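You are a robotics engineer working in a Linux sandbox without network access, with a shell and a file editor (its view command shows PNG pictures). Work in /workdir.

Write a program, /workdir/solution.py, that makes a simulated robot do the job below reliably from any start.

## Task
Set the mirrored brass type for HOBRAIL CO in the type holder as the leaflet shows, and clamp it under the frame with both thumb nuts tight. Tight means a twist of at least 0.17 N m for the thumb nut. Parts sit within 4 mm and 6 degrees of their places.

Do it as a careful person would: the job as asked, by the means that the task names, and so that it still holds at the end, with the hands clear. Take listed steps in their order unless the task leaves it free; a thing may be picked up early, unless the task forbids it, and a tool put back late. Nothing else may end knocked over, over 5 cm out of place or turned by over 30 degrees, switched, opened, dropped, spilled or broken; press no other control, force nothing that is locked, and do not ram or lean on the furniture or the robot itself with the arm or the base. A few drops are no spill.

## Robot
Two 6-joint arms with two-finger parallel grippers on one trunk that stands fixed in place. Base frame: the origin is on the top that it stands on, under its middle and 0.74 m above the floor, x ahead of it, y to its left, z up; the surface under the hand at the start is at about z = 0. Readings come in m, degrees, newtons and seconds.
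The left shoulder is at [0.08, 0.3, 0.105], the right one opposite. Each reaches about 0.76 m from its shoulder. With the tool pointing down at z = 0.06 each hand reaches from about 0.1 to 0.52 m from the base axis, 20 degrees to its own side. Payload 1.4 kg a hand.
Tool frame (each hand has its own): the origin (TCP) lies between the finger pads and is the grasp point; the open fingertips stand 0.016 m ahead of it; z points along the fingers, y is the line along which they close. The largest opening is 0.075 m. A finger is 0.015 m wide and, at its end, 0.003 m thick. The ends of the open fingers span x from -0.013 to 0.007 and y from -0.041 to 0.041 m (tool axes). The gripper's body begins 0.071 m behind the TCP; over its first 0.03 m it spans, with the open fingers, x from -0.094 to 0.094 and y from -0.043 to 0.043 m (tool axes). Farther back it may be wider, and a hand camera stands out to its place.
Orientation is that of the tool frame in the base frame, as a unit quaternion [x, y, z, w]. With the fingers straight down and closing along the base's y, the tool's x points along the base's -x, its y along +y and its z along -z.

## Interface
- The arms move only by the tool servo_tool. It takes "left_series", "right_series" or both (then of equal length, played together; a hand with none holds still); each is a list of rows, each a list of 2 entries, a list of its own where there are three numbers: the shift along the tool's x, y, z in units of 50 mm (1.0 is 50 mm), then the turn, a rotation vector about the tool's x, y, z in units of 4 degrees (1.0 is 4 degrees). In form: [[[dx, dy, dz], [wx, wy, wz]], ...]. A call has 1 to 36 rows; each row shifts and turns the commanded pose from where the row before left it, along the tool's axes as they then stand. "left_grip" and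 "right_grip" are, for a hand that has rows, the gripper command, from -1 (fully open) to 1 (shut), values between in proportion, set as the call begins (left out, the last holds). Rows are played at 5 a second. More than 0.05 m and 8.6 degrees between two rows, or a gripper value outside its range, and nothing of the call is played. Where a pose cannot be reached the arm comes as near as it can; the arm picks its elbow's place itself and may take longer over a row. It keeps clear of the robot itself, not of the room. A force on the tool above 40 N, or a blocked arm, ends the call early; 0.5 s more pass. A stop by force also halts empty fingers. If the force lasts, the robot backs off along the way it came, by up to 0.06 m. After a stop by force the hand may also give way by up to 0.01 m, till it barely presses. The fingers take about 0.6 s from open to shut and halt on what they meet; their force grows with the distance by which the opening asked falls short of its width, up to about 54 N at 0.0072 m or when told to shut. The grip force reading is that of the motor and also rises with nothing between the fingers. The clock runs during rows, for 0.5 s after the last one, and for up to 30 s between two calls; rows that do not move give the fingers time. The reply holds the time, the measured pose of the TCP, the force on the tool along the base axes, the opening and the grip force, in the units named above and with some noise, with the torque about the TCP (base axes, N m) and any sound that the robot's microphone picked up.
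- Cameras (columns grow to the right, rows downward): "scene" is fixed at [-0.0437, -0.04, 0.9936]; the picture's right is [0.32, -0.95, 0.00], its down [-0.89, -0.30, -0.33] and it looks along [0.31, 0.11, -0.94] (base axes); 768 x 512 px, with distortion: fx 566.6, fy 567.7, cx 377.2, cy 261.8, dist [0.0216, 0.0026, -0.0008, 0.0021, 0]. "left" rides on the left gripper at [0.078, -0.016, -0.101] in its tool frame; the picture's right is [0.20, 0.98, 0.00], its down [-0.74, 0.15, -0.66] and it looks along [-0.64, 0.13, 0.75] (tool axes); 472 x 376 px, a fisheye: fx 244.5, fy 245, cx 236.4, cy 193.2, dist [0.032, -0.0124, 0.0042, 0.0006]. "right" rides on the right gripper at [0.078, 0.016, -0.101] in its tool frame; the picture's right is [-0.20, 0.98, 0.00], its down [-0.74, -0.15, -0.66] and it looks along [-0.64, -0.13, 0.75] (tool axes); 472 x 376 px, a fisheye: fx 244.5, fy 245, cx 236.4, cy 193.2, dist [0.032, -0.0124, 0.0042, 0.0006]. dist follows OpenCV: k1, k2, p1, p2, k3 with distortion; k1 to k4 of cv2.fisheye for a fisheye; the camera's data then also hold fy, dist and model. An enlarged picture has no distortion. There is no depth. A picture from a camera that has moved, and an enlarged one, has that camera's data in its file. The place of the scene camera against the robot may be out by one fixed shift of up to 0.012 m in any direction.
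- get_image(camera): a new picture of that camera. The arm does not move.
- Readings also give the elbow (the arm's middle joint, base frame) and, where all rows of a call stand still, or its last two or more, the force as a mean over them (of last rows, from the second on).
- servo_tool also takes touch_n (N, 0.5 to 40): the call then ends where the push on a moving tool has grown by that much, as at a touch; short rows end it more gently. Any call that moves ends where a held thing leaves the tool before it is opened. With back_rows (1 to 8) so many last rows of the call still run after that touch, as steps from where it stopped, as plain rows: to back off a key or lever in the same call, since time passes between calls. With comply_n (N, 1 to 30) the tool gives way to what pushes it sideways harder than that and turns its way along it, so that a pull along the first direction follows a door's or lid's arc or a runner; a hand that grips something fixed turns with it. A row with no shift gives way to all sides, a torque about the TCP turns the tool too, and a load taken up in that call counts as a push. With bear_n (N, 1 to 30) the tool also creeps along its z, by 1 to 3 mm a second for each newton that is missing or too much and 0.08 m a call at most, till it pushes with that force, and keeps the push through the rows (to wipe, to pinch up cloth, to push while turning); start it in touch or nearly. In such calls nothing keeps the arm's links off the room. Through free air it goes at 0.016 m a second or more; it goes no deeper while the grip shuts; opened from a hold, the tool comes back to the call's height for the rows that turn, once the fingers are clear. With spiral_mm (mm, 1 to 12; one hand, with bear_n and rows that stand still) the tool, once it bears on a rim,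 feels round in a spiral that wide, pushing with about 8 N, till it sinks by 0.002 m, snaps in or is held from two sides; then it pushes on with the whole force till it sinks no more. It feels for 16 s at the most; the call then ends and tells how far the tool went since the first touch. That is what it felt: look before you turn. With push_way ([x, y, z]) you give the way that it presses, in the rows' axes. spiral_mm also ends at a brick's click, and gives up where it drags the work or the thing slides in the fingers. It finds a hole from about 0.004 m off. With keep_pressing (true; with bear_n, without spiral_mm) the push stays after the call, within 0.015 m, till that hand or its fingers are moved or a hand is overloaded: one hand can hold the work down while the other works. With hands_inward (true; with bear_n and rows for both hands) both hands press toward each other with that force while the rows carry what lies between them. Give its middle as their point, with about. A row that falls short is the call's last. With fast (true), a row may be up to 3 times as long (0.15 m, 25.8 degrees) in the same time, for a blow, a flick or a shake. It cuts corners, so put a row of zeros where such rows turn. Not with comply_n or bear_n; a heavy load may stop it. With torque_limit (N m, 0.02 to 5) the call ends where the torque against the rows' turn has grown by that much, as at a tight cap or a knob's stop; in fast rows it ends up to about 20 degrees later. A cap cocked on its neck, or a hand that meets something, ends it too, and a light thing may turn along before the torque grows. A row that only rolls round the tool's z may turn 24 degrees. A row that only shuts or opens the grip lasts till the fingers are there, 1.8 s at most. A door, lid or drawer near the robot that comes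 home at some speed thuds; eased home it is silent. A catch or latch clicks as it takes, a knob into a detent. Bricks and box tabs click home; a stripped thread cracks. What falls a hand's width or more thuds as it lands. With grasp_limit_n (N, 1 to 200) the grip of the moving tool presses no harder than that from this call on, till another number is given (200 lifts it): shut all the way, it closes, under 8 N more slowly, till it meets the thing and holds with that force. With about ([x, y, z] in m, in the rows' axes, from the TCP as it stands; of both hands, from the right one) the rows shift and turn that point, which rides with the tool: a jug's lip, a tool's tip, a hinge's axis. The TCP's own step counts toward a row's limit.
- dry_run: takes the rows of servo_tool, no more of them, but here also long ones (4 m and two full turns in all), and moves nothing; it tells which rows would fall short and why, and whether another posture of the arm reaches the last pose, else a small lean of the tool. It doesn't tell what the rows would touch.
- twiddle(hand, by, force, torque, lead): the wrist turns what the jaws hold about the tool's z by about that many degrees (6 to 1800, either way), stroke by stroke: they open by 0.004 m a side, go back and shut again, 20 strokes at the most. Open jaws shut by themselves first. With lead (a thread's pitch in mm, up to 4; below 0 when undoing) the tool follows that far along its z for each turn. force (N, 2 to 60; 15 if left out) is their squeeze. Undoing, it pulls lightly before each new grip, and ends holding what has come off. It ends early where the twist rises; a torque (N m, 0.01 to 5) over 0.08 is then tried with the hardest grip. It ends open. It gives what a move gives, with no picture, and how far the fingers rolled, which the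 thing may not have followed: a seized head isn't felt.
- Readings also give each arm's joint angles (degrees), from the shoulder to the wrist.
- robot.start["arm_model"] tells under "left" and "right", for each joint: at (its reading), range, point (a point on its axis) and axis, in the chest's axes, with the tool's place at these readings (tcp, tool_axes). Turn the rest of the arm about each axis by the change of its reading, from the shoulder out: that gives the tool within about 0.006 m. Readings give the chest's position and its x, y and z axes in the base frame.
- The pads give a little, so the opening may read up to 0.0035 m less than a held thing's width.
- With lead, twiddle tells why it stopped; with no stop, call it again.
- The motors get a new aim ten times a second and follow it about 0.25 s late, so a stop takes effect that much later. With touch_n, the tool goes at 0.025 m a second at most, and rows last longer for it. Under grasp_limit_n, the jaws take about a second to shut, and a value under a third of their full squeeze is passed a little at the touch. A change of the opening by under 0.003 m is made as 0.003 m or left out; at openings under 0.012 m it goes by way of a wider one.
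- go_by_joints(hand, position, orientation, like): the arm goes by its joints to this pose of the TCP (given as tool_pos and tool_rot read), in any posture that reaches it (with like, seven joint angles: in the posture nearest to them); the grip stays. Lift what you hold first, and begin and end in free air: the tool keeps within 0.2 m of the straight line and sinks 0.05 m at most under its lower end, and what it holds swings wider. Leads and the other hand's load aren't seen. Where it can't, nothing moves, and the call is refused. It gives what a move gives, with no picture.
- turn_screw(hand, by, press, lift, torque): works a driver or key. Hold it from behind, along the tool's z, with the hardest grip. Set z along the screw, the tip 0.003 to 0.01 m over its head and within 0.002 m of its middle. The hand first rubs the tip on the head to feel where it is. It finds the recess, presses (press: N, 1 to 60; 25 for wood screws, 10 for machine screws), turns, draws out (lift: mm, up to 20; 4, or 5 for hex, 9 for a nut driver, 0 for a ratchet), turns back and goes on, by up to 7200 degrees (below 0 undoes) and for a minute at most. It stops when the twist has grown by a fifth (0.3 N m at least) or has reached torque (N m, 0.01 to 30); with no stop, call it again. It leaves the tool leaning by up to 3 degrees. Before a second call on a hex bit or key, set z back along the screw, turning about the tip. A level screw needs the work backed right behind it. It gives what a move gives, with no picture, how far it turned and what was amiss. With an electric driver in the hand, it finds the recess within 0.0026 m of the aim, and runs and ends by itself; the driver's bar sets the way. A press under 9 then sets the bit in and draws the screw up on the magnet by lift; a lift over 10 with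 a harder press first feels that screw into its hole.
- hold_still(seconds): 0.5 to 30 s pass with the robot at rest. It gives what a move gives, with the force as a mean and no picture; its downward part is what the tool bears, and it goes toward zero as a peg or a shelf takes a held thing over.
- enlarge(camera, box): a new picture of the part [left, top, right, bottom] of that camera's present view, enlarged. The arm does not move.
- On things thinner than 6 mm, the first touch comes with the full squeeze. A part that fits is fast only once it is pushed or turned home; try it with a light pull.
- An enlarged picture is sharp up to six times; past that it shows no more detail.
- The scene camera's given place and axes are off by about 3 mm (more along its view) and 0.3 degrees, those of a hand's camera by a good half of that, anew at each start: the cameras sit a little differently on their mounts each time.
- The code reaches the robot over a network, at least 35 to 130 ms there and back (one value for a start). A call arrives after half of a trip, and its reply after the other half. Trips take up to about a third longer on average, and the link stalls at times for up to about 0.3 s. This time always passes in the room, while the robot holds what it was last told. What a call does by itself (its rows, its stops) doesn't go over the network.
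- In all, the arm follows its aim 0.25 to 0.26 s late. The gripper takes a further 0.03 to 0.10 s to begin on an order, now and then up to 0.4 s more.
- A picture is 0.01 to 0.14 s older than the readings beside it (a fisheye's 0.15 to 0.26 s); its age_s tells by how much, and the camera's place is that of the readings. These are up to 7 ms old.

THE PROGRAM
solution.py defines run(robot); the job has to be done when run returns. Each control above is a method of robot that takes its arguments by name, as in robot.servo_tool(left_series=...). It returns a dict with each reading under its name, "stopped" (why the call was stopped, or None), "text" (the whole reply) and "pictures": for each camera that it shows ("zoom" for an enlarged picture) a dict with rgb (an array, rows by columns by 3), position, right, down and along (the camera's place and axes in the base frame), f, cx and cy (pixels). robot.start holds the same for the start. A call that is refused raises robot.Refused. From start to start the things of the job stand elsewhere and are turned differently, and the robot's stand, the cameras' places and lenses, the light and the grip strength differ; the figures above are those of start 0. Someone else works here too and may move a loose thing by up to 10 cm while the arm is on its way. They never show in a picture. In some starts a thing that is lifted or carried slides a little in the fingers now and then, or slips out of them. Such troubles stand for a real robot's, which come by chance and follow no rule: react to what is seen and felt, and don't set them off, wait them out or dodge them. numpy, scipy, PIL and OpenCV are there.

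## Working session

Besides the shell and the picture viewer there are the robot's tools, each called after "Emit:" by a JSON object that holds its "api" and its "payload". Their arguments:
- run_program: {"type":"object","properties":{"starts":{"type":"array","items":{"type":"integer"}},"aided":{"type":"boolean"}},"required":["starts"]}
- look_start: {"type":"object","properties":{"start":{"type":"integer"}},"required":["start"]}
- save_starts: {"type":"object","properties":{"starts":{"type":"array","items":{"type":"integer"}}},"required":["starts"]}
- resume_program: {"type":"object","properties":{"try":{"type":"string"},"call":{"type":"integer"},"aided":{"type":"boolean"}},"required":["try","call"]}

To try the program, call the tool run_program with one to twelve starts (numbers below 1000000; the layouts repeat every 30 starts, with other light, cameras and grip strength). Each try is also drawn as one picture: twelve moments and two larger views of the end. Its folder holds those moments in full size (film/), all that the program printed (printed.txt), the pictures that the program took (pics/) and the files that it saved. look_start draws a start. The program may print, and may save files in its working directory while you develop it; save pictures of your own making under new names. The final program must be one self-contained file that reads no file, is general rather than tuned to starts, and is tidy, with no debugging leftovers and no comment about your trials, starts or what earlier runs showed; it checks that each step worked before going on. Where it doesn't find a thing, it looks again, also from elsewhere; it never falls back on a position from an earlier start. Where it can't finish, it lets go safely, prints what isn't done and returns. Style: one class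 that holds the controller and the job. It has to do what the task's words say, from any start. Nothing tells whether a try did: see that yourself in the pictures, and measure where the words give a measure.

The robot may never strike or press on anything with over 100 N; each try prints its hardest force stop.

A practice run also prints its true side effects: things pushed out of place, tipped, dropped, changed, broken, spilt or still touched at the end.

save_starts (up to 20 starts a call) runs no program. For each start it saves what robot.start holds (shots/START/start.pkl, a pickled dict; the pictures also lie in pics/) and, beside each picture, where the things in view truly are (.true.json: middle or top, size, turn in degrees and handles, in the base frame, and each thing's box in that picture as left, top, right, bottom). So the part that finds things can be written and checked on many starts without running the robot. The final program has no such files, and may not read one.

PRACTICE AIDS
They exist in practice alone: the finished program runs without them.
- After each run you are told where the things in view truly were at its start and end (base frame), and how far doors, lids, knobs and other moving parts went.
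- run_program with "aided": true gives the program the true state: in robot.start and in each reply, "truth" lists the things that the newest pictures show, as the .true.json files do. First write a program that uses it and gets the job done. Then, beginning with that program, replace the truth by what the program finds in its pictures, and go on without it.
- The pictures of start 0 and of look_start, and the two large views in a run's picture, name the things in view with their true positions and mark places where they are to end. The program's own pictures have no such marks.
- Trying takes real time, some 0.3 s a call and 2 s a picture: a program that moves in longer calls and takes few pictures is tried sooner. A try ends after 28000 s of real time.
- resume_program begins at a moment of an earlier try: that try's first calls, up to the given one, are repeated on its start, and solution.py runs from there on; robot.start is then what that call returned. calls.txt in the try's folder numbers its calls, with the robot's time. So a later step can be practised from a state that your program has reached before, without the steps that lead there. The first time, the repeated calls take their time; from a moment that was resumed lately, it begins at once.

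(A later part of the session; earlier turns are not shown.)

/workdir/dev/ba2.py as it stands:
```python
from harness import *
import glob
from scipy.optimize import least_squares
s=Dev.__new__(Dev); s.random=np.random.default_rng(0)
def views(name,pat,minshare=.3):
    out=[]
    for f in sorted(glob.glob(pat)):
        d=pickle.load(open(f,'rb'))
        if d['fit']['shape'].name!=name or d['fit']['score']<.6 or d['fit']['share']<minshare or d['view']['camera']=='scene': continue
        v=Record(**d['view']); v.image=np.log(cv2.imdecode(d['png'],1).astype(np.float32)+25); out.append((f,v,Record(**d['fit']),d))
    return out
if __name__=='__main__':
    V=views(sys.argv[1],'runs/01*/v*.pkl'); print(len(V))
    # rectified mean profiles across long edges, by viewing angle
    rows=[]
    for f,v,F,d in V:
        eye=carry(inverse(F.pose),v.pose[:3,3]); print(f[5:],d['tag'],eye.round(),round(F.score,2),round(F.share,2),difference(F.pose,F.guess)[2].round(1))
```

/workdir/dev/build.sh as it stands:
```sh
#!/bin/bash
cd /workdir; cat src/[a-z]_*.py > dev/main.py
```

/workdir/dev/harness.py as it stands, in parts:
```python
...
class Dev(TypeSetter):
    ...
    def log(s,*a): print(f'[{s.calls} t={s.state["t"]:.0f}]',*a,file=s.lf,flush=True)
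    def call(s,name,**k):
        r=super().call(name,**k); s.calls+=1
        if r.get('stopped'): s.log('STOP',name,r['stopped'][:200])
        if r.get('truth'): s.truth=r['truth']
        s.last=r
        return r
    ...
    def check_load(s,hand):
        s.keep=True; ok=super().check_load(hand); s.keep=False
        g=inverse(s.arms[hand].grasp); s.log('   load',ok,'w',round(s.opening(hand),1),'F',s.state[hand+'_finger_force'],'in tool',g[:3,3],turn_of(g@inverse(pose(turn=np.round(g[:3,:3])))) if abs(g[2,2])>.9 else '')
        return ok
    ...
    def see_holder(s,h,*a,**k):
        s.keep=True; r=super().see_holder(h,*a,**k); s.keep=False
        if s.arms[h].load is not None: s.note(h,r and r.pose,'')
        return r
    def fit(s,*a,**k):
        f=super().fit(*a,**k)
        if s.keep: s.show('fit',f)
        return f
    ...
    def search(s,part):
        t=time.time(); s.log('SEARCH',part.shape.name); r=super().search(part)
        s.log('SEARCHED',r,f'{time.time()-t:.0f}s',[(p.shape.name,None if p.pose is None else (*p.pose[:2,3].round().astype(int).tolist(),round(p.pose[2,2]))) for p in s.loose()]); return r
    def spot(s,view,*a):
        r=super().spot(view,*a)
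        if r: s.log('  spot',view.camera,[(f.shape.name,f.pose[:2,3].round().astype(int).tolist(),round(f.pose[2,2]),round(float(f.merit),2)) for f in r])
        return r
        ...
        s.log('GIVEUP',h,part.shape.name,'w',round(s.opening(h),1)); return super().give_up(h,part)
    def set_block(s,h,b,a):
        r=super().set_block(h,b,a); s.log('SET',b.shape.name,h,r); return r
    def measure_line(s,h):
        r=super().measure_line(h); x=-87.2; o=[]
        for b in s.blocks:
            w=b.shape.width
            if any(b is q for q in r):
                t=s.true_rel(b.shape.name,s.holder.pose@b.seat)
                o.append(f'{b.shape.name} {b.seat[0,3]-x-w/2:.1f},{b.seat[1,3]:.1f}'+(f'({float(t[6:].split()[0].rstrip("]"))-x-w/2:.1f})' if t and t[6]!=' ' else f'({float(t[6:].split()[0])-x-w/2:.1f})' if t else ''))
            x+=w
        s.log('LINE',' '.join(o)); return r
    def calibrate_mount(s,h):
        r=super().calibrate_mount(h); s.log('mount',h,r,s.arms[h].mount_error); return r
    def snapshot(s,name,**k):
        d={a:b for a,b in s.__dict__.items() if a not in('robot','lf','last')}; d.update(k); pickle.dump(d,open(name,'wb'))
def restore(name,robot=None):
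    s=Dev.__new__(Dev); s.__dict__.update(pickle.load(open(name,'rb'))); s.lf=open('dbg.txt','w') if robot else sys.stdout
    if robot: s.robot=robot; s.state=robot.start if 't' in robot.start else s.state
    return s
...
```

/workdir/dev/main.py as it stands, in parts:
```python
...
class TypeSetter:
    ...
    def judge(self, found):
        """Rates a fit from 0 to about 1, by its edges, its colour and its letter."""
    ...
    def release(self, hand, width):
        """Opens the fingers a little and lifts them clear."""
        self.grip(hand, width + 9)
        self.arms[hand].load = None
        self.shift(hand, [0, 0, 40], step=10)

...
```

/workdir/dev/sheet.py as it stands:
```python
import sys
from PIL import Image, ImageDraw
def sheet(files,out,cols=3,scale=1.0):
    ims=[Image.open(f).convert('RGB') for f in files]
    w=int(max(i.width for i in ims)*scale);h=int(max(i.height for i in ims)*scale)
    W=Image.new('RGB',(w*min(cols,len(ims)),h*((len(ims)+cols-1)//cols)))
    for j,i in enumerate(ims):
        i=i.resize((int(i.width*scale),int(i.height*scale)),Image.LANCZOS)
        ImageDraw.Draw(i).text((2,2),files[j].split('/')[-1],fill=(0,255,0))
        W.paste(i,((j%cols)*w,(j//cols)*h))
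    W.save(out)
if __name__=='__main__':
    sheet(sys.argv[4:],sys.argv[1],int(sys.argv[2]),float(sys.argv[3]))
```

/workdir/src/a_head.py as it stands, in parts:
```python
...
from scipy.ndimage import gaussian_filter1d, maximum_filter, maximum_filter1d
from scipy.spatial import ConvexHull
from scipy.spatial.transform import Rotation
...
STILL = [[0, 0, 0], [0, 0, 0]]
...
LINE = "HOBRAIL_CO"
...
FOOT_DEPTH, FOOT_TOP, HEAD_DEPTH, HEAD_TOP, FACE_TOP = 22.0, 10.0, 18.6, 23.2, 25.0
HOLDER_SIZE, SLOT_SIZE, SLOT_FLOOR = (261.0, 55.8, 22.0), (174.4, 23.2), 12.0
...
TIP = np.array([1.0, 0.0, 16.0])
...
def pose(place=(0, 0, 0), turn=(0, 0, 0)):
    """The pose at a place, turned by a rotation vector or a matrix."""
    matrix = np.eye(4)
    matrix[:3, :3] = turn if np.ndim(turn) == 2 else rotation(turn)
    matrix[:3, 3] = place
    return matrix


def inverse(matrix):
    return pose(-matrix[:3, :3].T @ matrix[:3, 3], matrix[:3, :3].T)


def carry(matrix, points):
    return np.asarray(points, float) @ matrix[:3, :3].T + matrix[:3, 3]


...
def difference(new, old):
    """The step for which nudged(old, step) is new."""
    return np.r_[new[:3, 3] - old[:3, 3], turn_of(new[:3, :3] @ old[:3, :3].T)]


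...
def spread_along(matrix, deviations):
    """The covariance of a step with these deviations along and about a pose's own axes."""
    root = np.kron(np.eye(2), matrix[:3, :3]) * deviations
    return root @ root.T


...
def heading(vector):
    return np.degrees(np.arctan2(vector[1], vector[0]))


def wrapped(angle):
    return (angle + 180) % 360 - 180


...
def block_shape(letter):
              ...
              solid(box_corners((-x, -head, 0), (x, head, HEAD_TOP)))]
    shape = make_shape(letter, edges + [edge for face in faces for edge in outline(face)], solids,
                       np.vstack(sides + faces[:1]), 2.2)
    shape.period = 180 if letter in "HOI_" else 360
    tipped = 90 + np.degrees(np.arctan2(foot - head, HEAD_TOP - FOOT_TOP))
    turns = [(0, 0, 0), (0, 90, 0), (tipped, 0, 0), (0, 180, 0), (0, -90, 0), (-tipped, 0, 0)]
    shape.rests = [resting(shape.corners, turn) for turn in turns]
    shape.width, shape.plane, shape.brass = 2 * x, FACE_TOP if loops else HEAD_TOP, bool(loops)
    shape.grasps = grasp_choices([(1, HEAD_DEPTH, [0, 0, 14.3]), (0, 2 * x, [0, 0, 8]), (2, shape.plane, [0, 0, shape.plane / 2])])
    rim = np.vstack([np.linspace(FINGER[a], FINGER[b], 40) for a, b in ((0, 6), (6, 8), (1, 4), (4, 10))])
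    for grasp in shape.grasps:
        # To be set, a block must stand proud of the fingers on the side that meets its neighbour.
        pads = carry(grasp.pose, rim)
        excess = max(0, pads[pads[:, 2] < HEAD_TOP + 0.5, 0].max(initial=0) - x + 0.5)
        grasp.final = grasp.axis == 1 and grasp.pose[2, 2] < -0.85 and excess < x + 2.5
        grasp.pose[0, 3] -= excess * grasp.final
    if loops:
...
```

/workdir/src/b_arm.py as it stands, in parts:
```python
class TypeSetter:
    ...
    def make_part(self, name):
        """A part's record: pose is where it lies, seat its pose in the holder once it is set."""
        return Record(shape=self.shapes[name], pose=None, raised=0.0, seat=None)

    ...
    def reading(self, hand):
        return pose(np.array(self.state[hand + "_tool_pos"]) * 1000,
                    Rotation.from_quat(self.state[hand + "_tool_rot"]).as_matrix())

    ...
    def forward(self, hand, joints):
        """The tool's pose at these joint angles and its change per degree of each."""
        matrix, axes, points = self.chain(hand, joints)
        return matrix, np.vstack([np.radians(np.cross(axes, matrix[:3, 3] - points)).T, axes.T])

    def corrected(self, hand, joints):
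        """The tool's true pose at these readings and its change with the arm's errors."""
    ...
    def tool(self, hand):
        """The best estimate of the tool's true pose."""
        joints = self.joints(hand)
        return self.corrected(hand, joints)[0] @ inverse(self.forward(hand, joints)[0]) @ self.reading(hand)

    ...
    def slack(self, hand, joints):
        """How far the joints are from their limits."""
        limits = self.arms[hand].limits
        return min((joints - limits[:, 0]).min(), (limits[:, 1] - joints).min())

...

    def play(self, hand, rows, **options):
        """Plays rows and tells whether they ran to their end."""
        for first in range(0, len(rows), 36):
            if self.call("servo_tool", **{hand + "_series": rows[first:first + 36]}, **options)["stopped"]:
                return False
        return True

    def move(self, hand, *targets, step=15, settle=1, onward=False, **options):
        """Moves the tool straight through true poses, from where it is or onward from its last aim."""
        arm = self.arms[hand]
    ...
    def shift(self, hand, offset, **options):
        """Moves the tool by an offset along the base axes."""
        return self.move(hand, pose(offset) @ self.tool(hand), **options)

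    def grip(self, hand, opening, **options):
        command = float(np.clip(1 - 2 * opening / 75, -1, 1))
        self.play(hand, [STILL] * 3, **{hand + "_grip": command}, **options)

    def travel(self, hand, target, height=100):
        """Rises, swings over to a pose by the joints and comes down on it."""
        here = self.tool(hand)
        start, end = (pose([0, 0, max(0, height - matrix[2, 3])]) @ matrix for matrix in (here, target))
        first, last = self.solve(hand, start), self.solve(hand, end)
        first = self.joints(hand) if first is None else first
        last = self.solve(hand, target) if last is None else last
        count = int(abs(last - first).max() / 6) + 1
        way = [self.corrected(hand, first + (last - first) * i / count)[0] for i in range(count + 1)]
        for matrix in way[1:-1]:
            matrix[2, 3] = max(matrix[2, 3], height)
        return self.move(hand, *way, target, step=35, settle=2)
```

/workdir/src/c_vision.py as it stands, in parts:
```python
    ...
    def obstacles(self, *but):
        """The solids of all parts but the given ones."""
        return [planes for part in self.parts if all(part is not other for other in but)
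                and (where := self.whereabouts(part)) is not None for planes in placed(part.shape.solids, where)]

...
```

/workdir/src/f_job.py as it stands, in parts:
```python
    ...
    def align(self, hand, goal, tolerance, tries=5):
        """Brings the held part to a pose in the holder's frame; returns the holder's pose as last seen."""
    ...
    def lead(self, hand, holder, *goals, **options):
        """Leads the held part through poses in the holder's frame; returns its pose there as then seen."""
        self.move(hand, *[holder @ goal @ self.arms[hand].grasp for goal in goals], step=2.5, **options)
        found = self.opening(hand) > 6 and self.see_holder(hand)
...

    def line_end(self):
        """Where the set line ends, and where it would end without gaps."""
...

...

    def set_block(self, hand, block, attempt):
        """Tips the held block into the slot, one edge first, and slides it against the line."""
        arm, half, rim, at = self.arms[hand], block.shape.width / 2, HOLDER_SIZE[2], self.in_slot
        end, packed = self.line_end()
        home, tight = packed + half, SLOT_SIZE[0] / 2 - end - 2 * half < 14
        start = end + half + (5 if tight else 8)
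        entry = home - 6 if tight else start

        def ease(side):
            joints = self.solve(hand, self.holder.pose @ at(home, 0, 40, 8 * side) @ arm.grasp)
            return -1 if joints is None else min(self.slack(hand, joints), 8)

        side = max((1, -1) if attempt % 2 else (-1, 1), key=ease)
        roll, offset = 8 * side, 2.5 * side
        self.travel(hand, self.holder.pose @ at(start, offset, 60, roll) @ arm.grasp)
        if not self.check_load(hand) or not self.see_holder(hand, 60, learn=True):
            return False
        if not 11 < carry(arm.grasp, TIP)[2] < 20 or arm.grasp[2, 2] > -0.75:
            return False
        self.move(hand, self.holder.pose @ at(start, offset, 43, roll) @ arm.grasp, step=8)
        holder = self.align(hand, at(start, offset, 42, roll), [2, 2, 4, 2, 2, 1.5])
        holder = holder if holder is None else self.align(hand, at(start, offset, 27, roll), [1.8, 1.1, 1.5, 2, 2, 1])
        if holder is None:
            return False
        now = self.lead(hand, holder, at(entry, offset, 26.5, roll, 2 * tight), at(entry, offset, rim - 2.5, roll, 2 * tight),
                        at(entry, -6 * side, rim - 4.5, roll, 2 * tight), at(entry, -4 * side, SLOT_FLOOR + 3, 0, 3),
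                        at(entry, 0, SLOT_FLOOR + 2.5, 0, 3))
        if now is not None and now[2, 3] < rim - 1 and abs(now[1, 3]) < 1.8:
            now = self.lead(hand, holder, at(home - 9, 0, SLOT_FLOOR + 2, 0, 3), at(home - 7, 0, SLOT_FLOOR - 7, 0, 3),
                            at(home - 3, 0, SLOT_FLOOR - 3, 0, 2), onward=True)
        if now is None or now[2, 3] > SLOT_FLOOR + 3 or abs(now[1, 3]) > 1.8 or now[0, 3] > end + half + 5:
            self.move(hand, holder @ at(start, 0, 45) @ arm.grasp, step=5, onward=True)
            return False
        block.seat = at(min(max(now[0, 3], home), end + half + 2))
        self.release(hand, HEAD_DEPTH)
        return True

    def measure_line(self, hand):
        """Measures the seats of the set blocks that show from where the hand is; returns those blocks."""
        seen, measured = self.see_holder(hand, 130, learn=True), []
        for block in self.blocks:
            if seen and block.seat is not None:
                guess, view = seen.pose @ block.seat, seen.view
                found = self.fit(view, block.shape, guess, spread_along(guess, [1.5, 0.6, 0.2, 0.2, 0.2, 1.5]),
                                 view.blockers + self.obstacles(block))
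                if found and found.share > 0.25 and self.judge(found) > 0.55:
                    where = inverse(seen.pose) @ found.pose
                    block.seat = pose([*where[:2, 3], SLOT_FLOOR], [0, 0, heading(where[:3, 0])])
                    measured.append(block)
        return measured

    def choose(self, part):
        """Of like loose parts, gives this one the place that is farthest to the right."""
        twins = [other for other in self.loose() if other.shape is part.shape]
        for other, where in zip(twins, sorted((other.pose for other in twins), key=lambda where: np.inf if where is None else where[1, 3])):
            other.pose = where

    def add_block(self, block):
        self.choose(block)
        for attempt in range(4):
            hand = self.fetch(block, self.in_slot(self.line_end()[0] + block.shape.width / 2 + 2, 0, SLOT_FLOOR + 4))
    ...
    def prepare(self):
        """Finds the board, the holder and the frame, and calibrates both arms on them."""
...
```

View /workdir/dev/s.png

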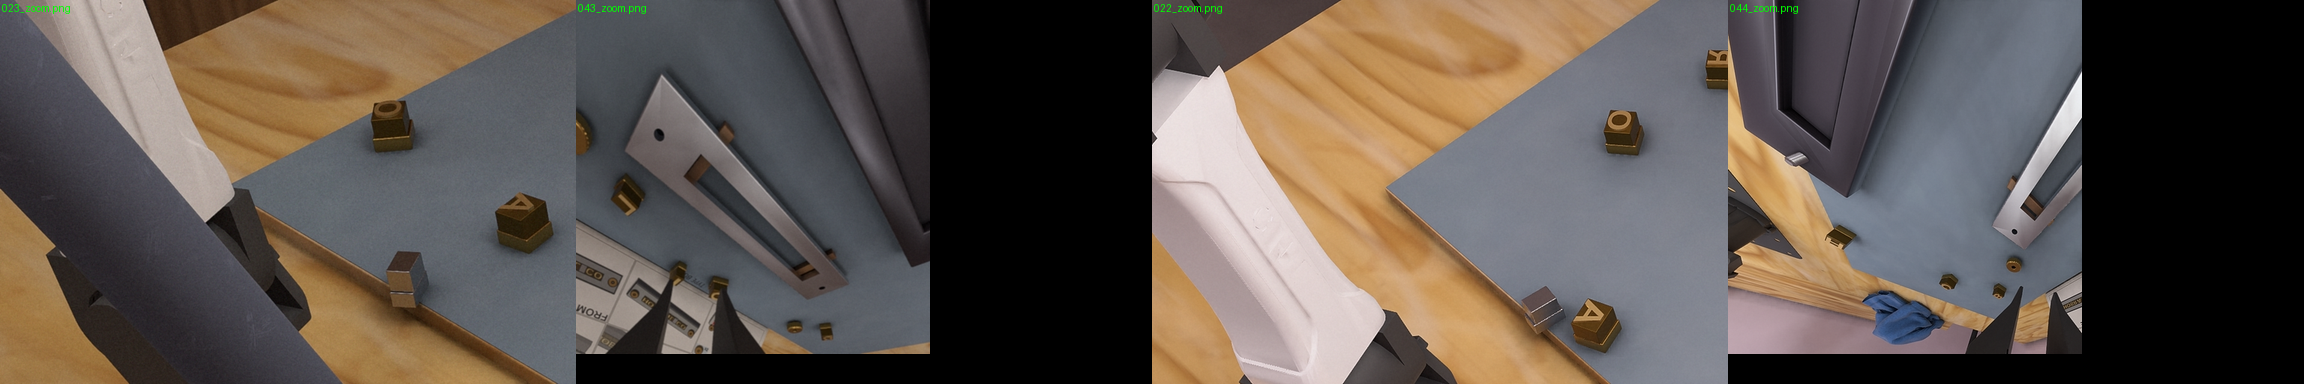

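```bash
cd /workdir; awk -F'[][ ]' '($2>=181 && $2<=191)||($2>=312 && $2<=323)' runs/013_start1/dbg.txt | cut -c1-150; grep -h "load True" runs/013_start1/dbg.txt | cut -c1-110 | awk 'NR%2' ; python3 - <<'E'
import sys; sys.path.insert(0,'dev')
from ba2 import *
for n in range(1,200):
    try: d=pickle.load(open(f'runs/013_start1/v{n:03d}.pkl','rb'))
    except: continue
    if d['tag']=='locate' and d['fit']['shape'].name in 'RI' and d['view']['camera']!='scene':
        h=d['view']['hulls']; tip=carry(inverse(d['fit']['pose']),np.vstack([h[0][:2],h[1][:2]])); print(n,d['fit']['shape'].name,tip.mean(0).round(1),end='; ')
E
python3 dev/sheet.py dev/s.png 4 .8 runs/013_start12/pics/0{28,47}_zoom.png runs/013_start1/pics/0{25,47}_zoom.png; ls runs/013_start1/pics | grep png | sed -n '15,32p' | tr '\n' ' '
```

```text
[183 t=295] 81 locate left R sc 0.94 sh 1.00 st 2.3 [-0.7 -0.7 -1.6  0.3  0.9  0.2] err [-7.31 -9.76] yaw 1.1 tz 0.024 tilt 0
[185 t=297] 82 locate left R sc 0.92 sh 1.00 st 2.1 [ 0.7  0.  -0.9  0.3  0.8 -0.2] err [-6.22 -9.66] yaw 0.8 tz 0.024 tilt 0
[187 t=299] 83 locate left R sc 0.89 sh 1.00 st 1.8 [ 0.2  0.5 -0.9  0.3  0.7  0.2] err [-5.96 -9.3 ] yaw 1.1 tz 0.024 tilt 0
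[189 t=300] 84 locate left R sc 0.90 sh 1.00 st 1.5 [-0.3  0.4 -0.6  0.3  0.5 -0.2] err [-6.08 -9.08] yaw 0.9 tz 0.024 tilt 0
[191 t=302] GIVEUP left R w 21.1
[317 t=484] 130 locate right I sc 0.93 sh 1.00 st 1.0 [-0.1  2.1 -1.1 -0.  -0.3 -0.7] err [-3.22 -5.12] yaw -0.4 tz 0.024 tilt 0
[319 t=485] 131 locate right I sc 0.93 sh 1.00 st 0.9 [-0.   0.7 -1.3 -0.  -0.1 -0.7] err [-3.36 -4.53] yaw -1.1 tz 0.024 tilt 0
[321 t=487] 132 locate right I sc 0.89 sh 1.00 st 0.6 [-0.4 -0.4  0.1 -0.2 -0.1  0.8] err [-3.73 -4.99] yaw -0.3 tz 0.024 tilt 0
[323 t=490] GIVEUP right I w 20.9
[76 t=129]    load True w 18.0 F 29.3 in tool [ 1.51 -0.3  29.83] [ 0.1  -0.26 -0.15]
[110 t=173]    load True w 18.1 F 29.8 in tool [ 4.    0.01 30.25] [-0.19 14.15 -0.47]
[141 t=224]    load True w 18.0 F 28.9 in tool [ 0.09  0.42 29.2 ] [-0.32 -0.5   0.34]
[173 t=275]    load True w 17.9 F 29.6 in tool [ 0.39 -0.31 28.04] [ 0.65 -0.32 -0.25]
[234 t=346]    load True w 18.0 F 29.7 in tool [-3.79  0.1  28.22] [-0.03 -0.85  0.08]
[266 t=399]    load True w 18.1 F 29.9 in tool [ 0.49  0.17 29.6 ] [ 0.2  -0.34 -0.05]
[290 t=431]    load True w 18.1 F 30.4 in tool [-0.64  0.55 29.53] [-0.22 -0.69 -0.17]
[358 t=537]    load True w 17.6 F 28.4 in tool [14.52 -0.17 27.25] 
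[387 t=585]    load True w 17.9 F 28.5 in tool [ 3.25  0.3  29.74] [ 0.36 13.73 -0.14]
[462 t=702]    load True w 17.9 F 29.8 in tool [-6.74  0.05 30.63] [ 0.09 -0.42 -0.18]
[476 t=722]    load True w 17.9 F 29.2 in tool [-7.    0.61 30.99] [ 0.03 -0.12 -0.08]
[507 t=770]    load True w 18.0 F 29.6 in tool [ 7.59  0.44 31.32] [-0.36 15.04  0.24]
[541 t=817]    load True w 18.1 F 30.5 in tool [-2.51  0.5  29.06] [ 0.25 -0.63 -0.19]
[567 t=845]    load True w 18.1 F 30.0 in tool [-2.52  0.1  28.88] [ 0.32 -0.6  -0.23]
[585 t=867]    load True w 18.1 F 29.6 in tool [-1.64  0.08 30.18] [ 0.69 -0.02 -0.07]
72 R [ 0.4 -4.2 62.6]; 73 R [-1.2 -0.6 33.8]; 74 R [ 1.  -0.4 15.5]; 75 R [-0.3  0.1 14.1]; 80 R [ 0.1 -0.4 45.1]; 81 R [-3.1 -1.9 63.7]; 82 R [-3.6  0.9 33.3]; 83 R [-4.2  0.5 15.6]; 84 R [-5.4  0.3 13.4]; 85 R [-16.3   6.   58.9]; 86 R [ 0.2  1.4 59. ]; 87 R [-3.1  0.9 31.9]; 88 R [-4.2  0.1 16.3]; 89 R [-4.6 -0.1 14. ]; 130 I [-3.3  1.9 62.9]; 131 I [-6.5  1.3 37.1]; 132 I [-7.7 -0.4 17. ]; 133 I [-2.8  2.7 56.7]; 134 I [-7.5  2.4 37.6]; 135 I [-5.9 -1.2 31.4]; 136 I [-9.5 -2.5 23. ]; 137 I [-6.5 -0.9 15.7]; 138 I [-7.   1.5 17.9]; 139 I [-6.5  0.4 17.4]; 019_zoom.png 020_zoom.png 021_zoom.png 022_zoom.png 025_zoom.png 028_zoom.png 032_zoom.png 036_zoom.png 037_zoom.png 040_zoom.png 041_zoom.png 043_zoom.png 044_zoom.png 047_zoom.png 048_zoom.png 052_zoom.png 055_zoom.png 056_zoom.png 
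```

```bash
cd /workdir; cat > solution.py <<'E'
import sys; sys.path.insert(0,'/workdir/dev')
from harness import *
def run(robot):
    s=restore('/workdir/runs/013_start12/snap97.pkl',robot)
    h='right'; s.keep=True
    s.shift(h,[0,-60,-20]); s.arms[h].mount_error*=0; s.calibrate_mount(h)
    s.shift(h,[-60,-60,0]); s.arms[h].mount_error*=0; s.calibrate_mount(h)
    s.grip(h,32)
    for d in ([0,0,-17],[0,0,-17],[2,0,0],[0,0,20]):
        s.shift(h,d,step=8); p=[s.reading(h)[:3,3]]
        for k in range(3): s.call('hold_still',seconds=.5); p.append(s.reading(h)[:3,3])
        s.grip(h,0,grasp_limit_n=30); p.append(s.reading(h)[:3,3]); s.grip(h,32);  p.append(s.reading(h)[:3,3])
        s.log(d,(np.array(p[1:])-p[0]).round(1).tolist())
E
```

```text
(no output)
```

Emit:
{"api": "resume_program", "payload": {"try": "013_start12", "call": 97}}

```text
start 12: the program ran to its end; ended at 182 s after 29 calls; force stops 0; side effects: none; picture: runs/015_start12/film.png
truly, at the start (base frame, m): type holder middle [0.275, 0.09, 0.03], turned -90.0 degrees; letter h block middle [0.194, -0.162, 0.024], turned -19.0 degrees; letter o block middle [0.273, 0.469, 0.024], turned 47.0 degrees; letter b block middle [0.477, -0.189, 0.024], turned -15.0 degrees; letter r block middle [0.431, 0.335, 0.024], turned 157.0 degrees; letter a block middle [0.255, 0.328, 0.024], turned -170.0 degrees; letter i block middle [0.492, 0.068, 0.024], turned 92.0 degrees; letter l block middle [0.438, -0.022, 0.024], turned 166.0 degrees; spacer block middle [0.182, 0.337, 0.024], turned -57.0 degrees; letter c block middle [0.196, -0.217, 0.024], turned -101.0 degrees; letter o block middle [0.477, 0.124, 0.024], turned 23.0 degrees; clamp frame middle [0.38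, 0.09, 0.024], turned -90.0 degrees; thumb nut middle [0.464, 0.294, 0.02], turned -176.0 degrees; thumb nut middle [0.423, -0.071, 0.02], turned 84.0 degrees; type board middle [0.345, 0.09, 0.01], turned -90.0 degrees; blue t-shirt middle [0.282, -0.519, 0.032], its own corners (two of the hem, then the upper outer ends) [[0.361, -0.515, 0.001], [0.289, -0.523, 0.001], [0.233, -0.421, 0.001], [0.337, -0.596, 0.001]], the middle of its top edge [0.198, -0.497, 0.005], 20% lying open
truly, at the end (base frame, m): type holder middle [0.275, 0.09, 0.03], turned -90.0 degrees; letter h block middle [0.275, 0.012, 0.036], turned 90.0 degrees; letter o block middle [0.273, 0.469, 0.024], turned 47.0 degrees; letter b block middle [0.477, -0.189, 0.024], turned -15.0 degrees; letter r block middle [0.431, 0.335, 0.024], turned 157.0 degrees; letter a block middle [0.255, 0.328, 0.024], turned -170.0 degrees; letter i block middle [0.492, 0.068, 0.024], turned 92.0 degrees; letter l block middle [0.438, -0.022, 0.024], turned 166.0 degrees; spacer block middle [0.182, 0.337, 0.024], turned -57.0 degrees; letter c block middle [0.196, -0.217, 0.024], turned -101.0 degrees; letter o block middle [0.477, 0.124, 0.024], turned 23.0 degrees; clamp frame middle [0.38, 0.09, 0.024], turned -90.0 degrees; thumb nut middle [0.464, 0.294, 0.02], turned -176.0 degrees; thumb nut middle [0.423, -0.071, 0.02], turned 84.0 degrees; type board middle [0.345, 0.09, 0.01], turned -90.0 degrees; blue t-shirt middle [0.282, -0.519, 0.032], its own corners (two of the hem, then the upper outer ends) [[0.361, -0.515, 0.001], [0.289, -0.523, 0.001], [0.233, -0.421, 0.001], [0.337, -0.596, 0.001]], the middle of its top edge [0.198, -0.497, 0.005], 20% lying open
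```

```bash
cd /workdir; cat runs/015*/dbg.txt | cut -c1-200;  python3 dev/sheet.py dev/s.png 3 1 runs/015*/v*.jpg runs/013_start1/pics/025_zoom.png
```

```text
[99 t=144] 42 fit right pads sc 1.00 sh 1.00 st 3.1 [-0.6  0.3  6.2 -0.   0.  -0. ] 
[99 t=144] mount right True [ 0.04 -0.71  6.23]
[101 t=146] 43 fit right pads sc 1.00 sh 1.00 st 3.0 [-0.5  0.4  6.1 -0.   0.  -0. ] 
[101 t=146] mount right True [ 0.13 -0.6   6.06]
[108 t=158] [0, 0, -17] [[0.0, 0.0, 0.0], [0.0, 0.0, 0.0], [0.0, 0.0, 0.0], [0.0, 0.0, -1.0], [0.1, -0.1, -1.0]]
[114 t=166] [0, 0, -17] [[0.0, -0.1, 0.0], [0.0, -0.1, 0.0], [-0.1, -0.1, 0.0], [0.0, -0.1, -1.8], [0.0, -0.1, -1.8]]
[120 t=174] [2, 0, 0] [[0.0, 0.0, 0.0], [0.0, 0.1, 0.0], [0.1, 0.1, 0.0], [0.1, 0.2, 0.1], [0.1, 0.2, 0.1]]
[126 t=182] [0, 0, 20] [[0.1, 0.0, 0.0], [0.1, 0.0, 0.1], [0.1, 0.0, 0.1], [0.6, -0.1, 1.3], [0.5, 0.0, 1.4]]
```

View /workdir/dev/s.png

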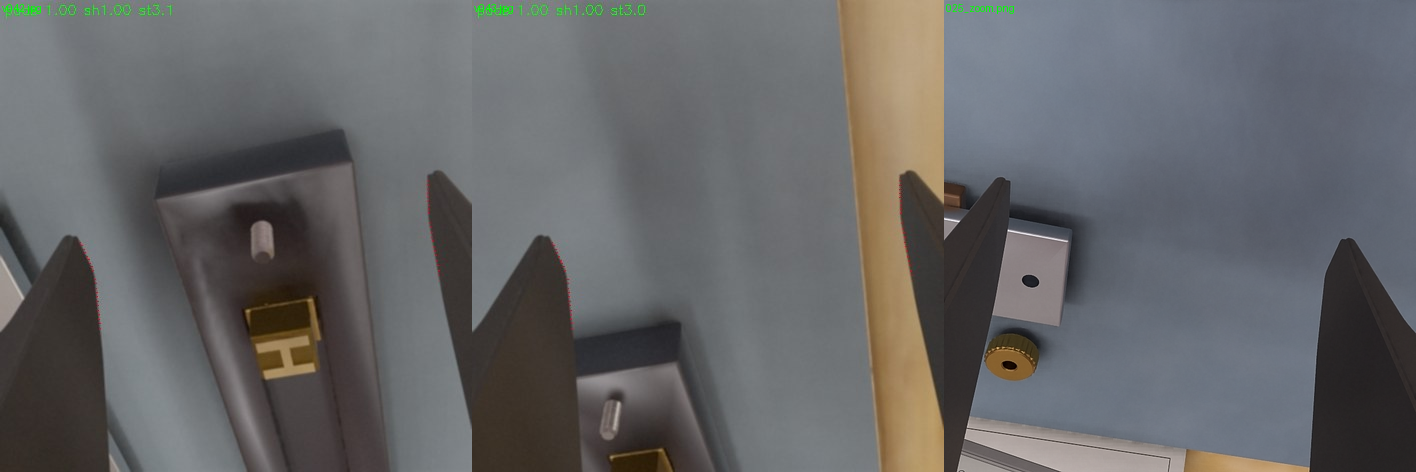

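```bash
cd /workdir; cat > dev/ed.py <<'E'
def sub(p,*pairs):
    p='/workdir/'+p; s=open(p).read()
    for a,b in pairs:
        assert a in s,(p,a)
        s=s.replace(a,b)
    open(p,'w').write(s)
def method(p,name,new):
    """replace a whole method/function by name"""
    import re
    p='/workdir/'+p; s=open(p).read()
    m=re.search(r'^((    )?(@staticmethod\n    )?def '+name+r'\()',s,re.M); assert m,name
    ind='    ' if m.group(2) else ''
    e=re.search(r'\n\n+(?='+ind+r'(def |@|# ----|class ))',s[m.end():])
    end=m.end()+e.start() if e else len(s.rstrip('\n'))
    s=s[:m.start()]+new.strip('\n')+s[end:] if new.strip() else s[:m.start()]+s[end:].lstrip('\n')
    open(p,'w').write(s)
E
python3 - <<'E'
import sys; sys.path.insert(0,'/workdir/dev')
from ed import *
sub('src/a_head.py',("[0, 0, 14.3]","[0, 0, 15.8]"),("from scipy.spatial import ConvexHull","from scipy.optimize import lsq_linear\nfrom scipy.spatial import ConvexHull"))
sub('src/b_arm.py',("raised=0.0, seat=None)","raised=0.0, seat=None, gap=0.0)"))
method('src/b_arm.py','solve','''
    def first_guess(self, hand, target):
        arm = self.arms[hand]
        bearing = heading(target[:2, 3] - arm.points[0, :2])
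        joints = np.array([bearing * arm.axes[0, 2], 20, 85, 70, 90, 0.0])
        joints[5] = wrapped(heading(-target[:3, 0]) - bearing) * self.forward(hand, joints)[1][5, 5]
        return joints

    def solve(self, hand, target):
        """The joint readings that put the tool at a true pose, or None if there are none."""
        joints = self.first_guess(hand, target)
        for _ in range(20):
            matrix, jacobian = self.corrected(hand, joints)
            error = difference(target, matrix)
            if abs(error).max() < 0.02:
                return joints if self.slack(hand, joints) > 0 else None
            jacobian = jacobian[:, :6]
            step = np.linalg.solve(jacobian.T @ jacobian + 1e-3 * np.eye(6), jacobian.T @ error)
            joints = joints + step / max(1, abs(step).max() / 30)
        return None

    def closest(self, hand, target, margin):
        """The joint readings, a margin inside their limits, that bring the tool nearest to a true pose."""
        joints = self.solve(hand, target)
        if joints is not None and self.slack(hand, joints) > margin:
            return joints
        low, high = (self.arms[hand].limits + [margin, -margin]).T
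        low[2] += 15
        joints = self.first_guess(hand, target).clip(low, high)
        for _ in range(12):
            matrix, jacobian = self.corrected(hand, joints)
            bounds = np.maximum(low - joints, -20) - 1e-6, np.minimum(high - joints, 20) + 1e-6
            joints = joints + lsq_linear(jacobian[:, :6], difference(target, matrix), bounds, method="bvls").x
        return joints
''')
method('src/b_arm.py','play','''
    def play(self, hand, rows, **options):
        """Plays rows and tells whether they ran to their end."""
        for first in range(0, len(rows), 36):
            reply = self.call("servo_tool", **{hand + "_series": rows[first:first + 36]}, **options)
            if reply["stopped"] or "out of reach" in reply["text"]:
                return False
        return True
''')
method('src/b_arm.py','move','''
    def move(self, hand, *targets, step=15, settle=1, margin=2.5, onward=False, **options):
        """Moves the tool straight through true poses, from where it is or onward from its last aim."""
        arm = self.arms[hand]
        here, rows = arm.aim if onward else self.reading(hand), []
        for target in targets:
            there = self.forward(hand, self.closest(hand, target, margin))[0]
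            rows += self.rows(here, there, step)
            here = arm.aim = there
        return self.play(hand, rows + [STILL] * settle, **options)
''')
method('src/b_arm.py','travel','''
    def travel(self, hand, target, height=100):
        """Rises, swings over to a pose by the joints and comes down on it; tells whether it got there."""
        for margin in (4, 8, 12):
            first, last = (self.closest(hand, pose([0, 0, max(0, height - matrix[2, 3])]) @ matrix, margin)
                           for matrix in (self.tool(hand), target))
            count = int(abs(last - first).max() / 6) + 1
            way = [self.corrected(hand, first + (last - first) * i / count)[0] for i in range(count + 1)]
            for matrix in way[1:-1]:
                matrix[2, 3] = max(matrix[2, 3], height)
            if self.move(hand, *way, target, step=35, settle=2, margin=margin):
                return True
            if self.state["stopped"]:
                break
        return False
''')
method('src/f_job.py','set_block','''
    def set_block(self, hand, block, attempt):
        """Tips the held block into the slot, one edge first, and slides it against the line."""
        arm, half, rim, at = self.arms[hand], block.shape.width / 2, HOLDER_SIZE[2], self.in_slot
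        end, packed = self.line_end()
        home, tight = packed + half, SLOT_SIZE[0] / 2 - end - 2 * half < 14
        start = end + half + (5 if tight else 8)
        entry = home - 5 if tight else start

        def ease(side):
            joints = self.solve(hand, self.holder.pose @ at(home, 0, 40, 12 * side) @ arm.grasp)
            return -1 if joints is None else min(self.slack(hand, joints), 7)

        side = max((1, -1) if attempt % 2 else (-1, 1), key=ease)
        roll, offset, pitch = 12 * side, 3 * side, 2 * tight
        self.travel(hand, self.holder.pose @ at(start, offset, 60, roll) @ arm.grasp)
        if not self.check_load(hand) or not self.see_holder(hand, 60, learn=True):
            return False
        if not 11 < carry(arm.grasp, TIP)[2] < 21 or arm.grasp[2, 2] > -0.75:
            return False
        self.move(hand, self.holder.pose @ at(start, offset, 44, roll) @ arm.grasp, step=8)
        holder = self.align(hand, at(start, offset, 43, roll), [2.5, 2.5, 4, 2, 2, 1.5])
        holder = holder if holder is None else self.align(hand, at(start, offset, 29, roll), [2, 1.3, 1.5, 2, 2, 1])
        if holder is None:
            return False
        now = self.lead(hand, holder, at(entry, offset, 28.5, roll, pitch), at(entry, offset, rim - 0.5, roll, pitch),
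                        at(entry, -9 * side, rim - 1.5, roll, pitch), at(entry, -5 * side, rim - 5, 0, 3), at(entry, 0, rim - 5.5, 0, 3))
        if now is not None and now[2, 3] < rim - 0.5 and abs(now[1, 3]) < 1.8:
            for push in (10, 15, 20):
                now = self.lead(hand, holder, at(home - push, 0, rim - 5.5, 0, 3), onward=True)
                if now is None or now[0, 3] < home + 1.5:
                    break
            now = self.lead(hand, holder, at(home - push + 2, 0, SLOT_FLOOR - 6, 0, 3),
                            at(home - push + 7, 0, SLOT_FLOOR - 2, 0, 2), onward=True)
        if now is None or now[2, 3] > SLOT_FLOOR + 3.5 or abs(now[1, 3]) > 1.8 or now[0, 3] > end + half + 5:
            self.move(hand, holder @ at(start, 0, 45) @ arm.grasp, step=5, onward=True)
            return False
        block.seat = at(home)
        self.line_up()
        self.release(hand, HEAD_DEPTH)
        return True

    def line_up(self):
        """Works out the seats of the set blocks from their widths and the gaps before them."""
        end = 0.2 - SLOT_SIZE[0] / 2
        for block in self.blocks:
            if block.seat is not None:
                block.seat[0, 3] = end + block.gap + block.shape.width / 2
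                end += block.gap + block.shape.width + 0.04
''')
method('src/f_job.py','measure_line','''
    def measure_line(self, hand):
        """Measures how the set blocks stand, as far as they show from where the hand is; returns those that do."""
        seen, measured, end = self.see_holder(hand, 130, learn=True), [], -SLOT_SIZE[0] / 2
        for block in self.blocks:
            if not seen or block.seat is None:
                break
            guess, view, half = seen.pose @ block.seat, seen.view, block.shape.width / 2
            found = self.fit(view, block.shape, guess, spread_along(guess, [2, 0.6, 0.2, 0.2, 0.2, 1.5]),
                             view.blockers + self.obstacles(block))
            if not found or found.share < 0.25 or self.judge(found) < 0.55:
                end = None
                continue
            where = inverse(seen.pose) @ found.pose
            block.seat = pose([*where[:2, 3], SLOT_FLOOR], [0, 0, heading(where[:3, 0])])
            if end is not None:
                gap = where[0, 3] - half - end
                block.gap = gap if gap > (1 if measured else 1.8) else 0.0
            end = where[0, 3] + half
            measured.append(block)
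        self.line_up()
        return measured
''')
sub('dev/harness.py',
("        r=super().spot(view,*a)\n","        s.nv=getattr(s,'nv',0)+1\n        if s.nv<60: s.snapshot(f'spot{s.nv:02d}.pkl',sv=Record(**{**vars(view),'image':view.image.astype(np.float16)}),sa=a)\n        r=super().spot(view,*a)\n"),
("s.log('  spot',view.camera","s.log('  spot',s.nv,view.camera"),
("r=super().calibrate_mount(h);","s.keep=True; r=super().calibrate_mount(h); s.keep=False;"),
("        if r.get('truth')","        if 'out of reach' in r.get('text',''): s.log('REACH',[l for l in r['text'].split('\\n') if 'out of reach' in l][0][-110:])\n        if r.get('truth')"),
("if a not in('robot','lf','last')}; d.update(k)","if a not in('robot','lf','last')}; d['state']={a:b for a,b in s.state.items() if a!='pictures'}; d.update(k)"))
E
dev/build.sh
cat > solution.py <<'E'
import sys; sys.path.insert(0,'/workdir/dev')
from harness import *
def run(robot):
    s=Dev(robot)
    if not s.prepare(): print('prepare failed'); return
    s.snapshot(f'snap{s.calls}.pkl')
    for b in s.blocks:
        if not s.add_block(b): print('failed',b.shape.name); return
        s.snapshot(f'snap{s.calls}.pkl')
E
cat > dev/sum.sh <<'E'
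#!/bin/bash
for d in "$@"; do echo "== $d"; grep -E "PLAN|SEARCHED|GIVEUP|SET|LINE|mount|STOP|REACH|FRAME|NUT" $d/dbg.txt | sed -E 's/array\(//g; s/ +/ /g; s/\.([], ])/\1/g' | cut -c1-${W:-150}; done
E
chmod +x dev/sum.sh; df -h /workdir | tail -1; du -sh runs
```

```text
/dev/vda        252G  2.6G   79G   4% /
1.1G	runs
```

Emit:
{"api": "run_program", "payload": {"starts": [12,0], "aided": true}}

```text
start 12: the program ran to its end; ended at 860 s after 545 calls; force stops 1, the hardest at 45 N; side effects: none; picture: runs/016_start12/film.png
truly, at the start (base frame, m): type holder middle [0.275, 0.09, 0.03], turned -90.0 degrees; letter h block middle [0.194, -0.162, 0.024], turned -19.0 degrees; letter o block middle [0.273, 0.469, 0.024], turned 47.0 degrees; letter b block middle [0.477, -0.189, 0.024], turned -15.0 degrees; letter r block middle [0.431, 0.335, 0.024], turned 157.0 degrees; letter a block middle [0.255, 0.328, 0.024], turned -170.0 degrees; letter i block middle [0.492, 0.068, 0.024], turned 92.0 degrees; letter l block middle [0.438, -0.022, 0.024], turned 166.0 degrees; spacer block middle [0.182, 0.337, 0.024], turned -57.0 degrees; letter c block middle [0.196, -0.217, 0.024], turned -101.0 degrees; letter o block middle [0.477, 0.124, 0.024], turned 23.0 degrees; clamp frame middle [0.38, 0.09, 0.024], turned -90.0 degrees; thumb nut middle [0.464, 0.294, 0.02], turned -176.0 degrees; thumb nut middle [0.423, -0.071, 0.02], turned 84.0 degrees; type board middle [0.345, 0.09, 0.01], turned -90.0 degrees; blue t-shirt middle [0.282, -0.519, 0.032], its own corners (two of the hem, then the upper outer ends) [[0.361, -0.515, 0.001], [0.289, -0.523, 0.001], [0.233, -0.421, 0.001], [0.337, -0.596, 0.001]], the middle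 of its top edge [0.198, -0.497, 0.005], 20% lying open
truly, at the end (base frame, m): type holder middle [0.275, 0.09, 0.03], turned -90.0 degrees; letter o block middle [0.276, 0.475, 0.024], turned 53.0 degrees; letter b block middle [0.275, 0.049, 0.036], turned -90.0 degrees; letter r block middle [0.275, 0.065, 0.036], turned -90.0 degrees; letter a block middle [0.275, 0.085, 0.036], turned -89.0 degrees; letter i block middle [0.275, 0.102, 0.036], turned 91.0 degrees; letter l block middle [0.275, 0.115, 0.036], turned -89.0 degrees; spacer block middle [0.182, 0.337, 0.024], turned -57.0 degrees; letter o block middle [0.275, 0.031, 0.036], turned -90.0 degrees; clamp frame middle [0.38, 0.09, 0.024], turned -90.0 degrees; thumb nut middle [0.464, 0.294, 0.02], turned -176.0 degrees; thumb nut middle [0.423, -0.071, 0.02], turned 83.0 degrees; blue t-shirt middle [0.282, -0.519, 0.032], its own corners (two of the hem, then the upper outer ends) [[0.361, -0.515, 0.001], [0.289, -0.523, 0.001], [0.233, -0.421, 0.001], [0.337, -0.596, 0.001]], the middle of its top edge [0.198, -0.497, 0.005], 20% lying open; type board middle [0.345, 0.09, 0.01], turned -90.0 degrees; type leaflet middle [0.615, 0.09, 0.133], turned -90.0 degrees
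failed _

start 0: the program ran to its end; ended at 976 s after 794 calls; force stops 0; side effects: none; picture: runs/016_start0/film.png
truly, at the start (base frame, m): type holder middle [0.192, 0.244, 0.03], turned 107.0 degrees; letter h block middle [0.193, -0.185, 0.024], turned -17.0 degrees; letter o block middle [0.322, 0.369, 0.024], turned -70.0 degrees; letter b block middle [0.385, -0.223, 0.024], turned -55.0 degrees; letter r block middle [0.383, 0.391, 0.024], turned 51.0 degrees; letter a block middle [0.29, 0.28, 0.024], turned -90.0 degrees; letter i block middle [0.302, 0.118, 0.024], turned -47.0 degrees; letter l block middle [0.425, -0.069, 0.024], turned -108.0 degrees; spacer block middle [0.29, 0.335, 0.024], turned -90.0 degrees; letter c block middle [0.282, -0.284, 0.024], turned 66.0 degrees; letter o block middle [0.431, 0.247, 0.024], turned 80.0 degrees; clamp frame middle [0.38, 0.09, 0.024], turned -90.0 degrees; thumb nut middle [0.431, 0.177, 0.02], turned -98.0 degrees; thumb nut middle [0.333, -0.109, 0.02], turned -6.0 degrees; type board middle [0.345, 0.09, 0.01], turned -90.0 degrees; blue t-shirt middle [0.282, -0.519, 0.032], its own corners (two of the hem, then the upper outer ends) [[0.361, -0.515, 0.001], [0.289, -0.523, 0.001], [0.233, -0.421, 0.001], [0.337, -0.596, 0.001]], the middle of its top edge [0.198, -0.497, 0.005], 20% lying open
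truly, at the end (base frame, m): type holder middle [0.192, 0.244, 0.03], turned 107.0 degrees; letter h block middle [0.215, 0.169, 0.036], turned -73.0 degrees; letter o block middle [0.308, 0.371, 0.024], turned -73.0 degrees; letter b block middle [0.204, 0.205, 0.036], turned -73.0 degrees; letter r block middle [0.2, 0.22, 0.036], turned -73.0 degrees; letter a block middle [0.194, 0.239, 0.036], turned -73.0 degrees; letter i block middle [0.188, 0.255, 0.036], turned -73.0 degrees; letter l block middle [0.185, 0.268, 0.036], turned -73.0 degrees; spacer block middle [0.181, 0.281, 0.036], turned 107.0 degrees; letter c block middle [0.176, 0.296, 0.036], turned -73.0 degrees; letter o block middle [0.21, 0.188, 0.036], turned 107.0 degrees; clamp frame middle [0.38, 0.09, 0.024], turned -90.0 degrees; thumb nut middle [0.431, 0.177, 0.02], turned -98.0 degrees; thumb nut middle [0.333, -0.109, 0.02], turned -6.0 degrees; blue t-shirt middle [0.282, -0.519, 0.032], its own corners (two of the hem, then the upper outer ends) [[0.361, -0.515, 0.001], [0.289, -0.523, 0.001], [0.233, -0.421, 0.001], [0.337, -0.596, 0.001]], the middle of its top edge [0.198, -0.497, 0.005], 20% lying open; type board middle [0.345, 0.09, 0.01], turned -90.0 degrees
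failed O
```

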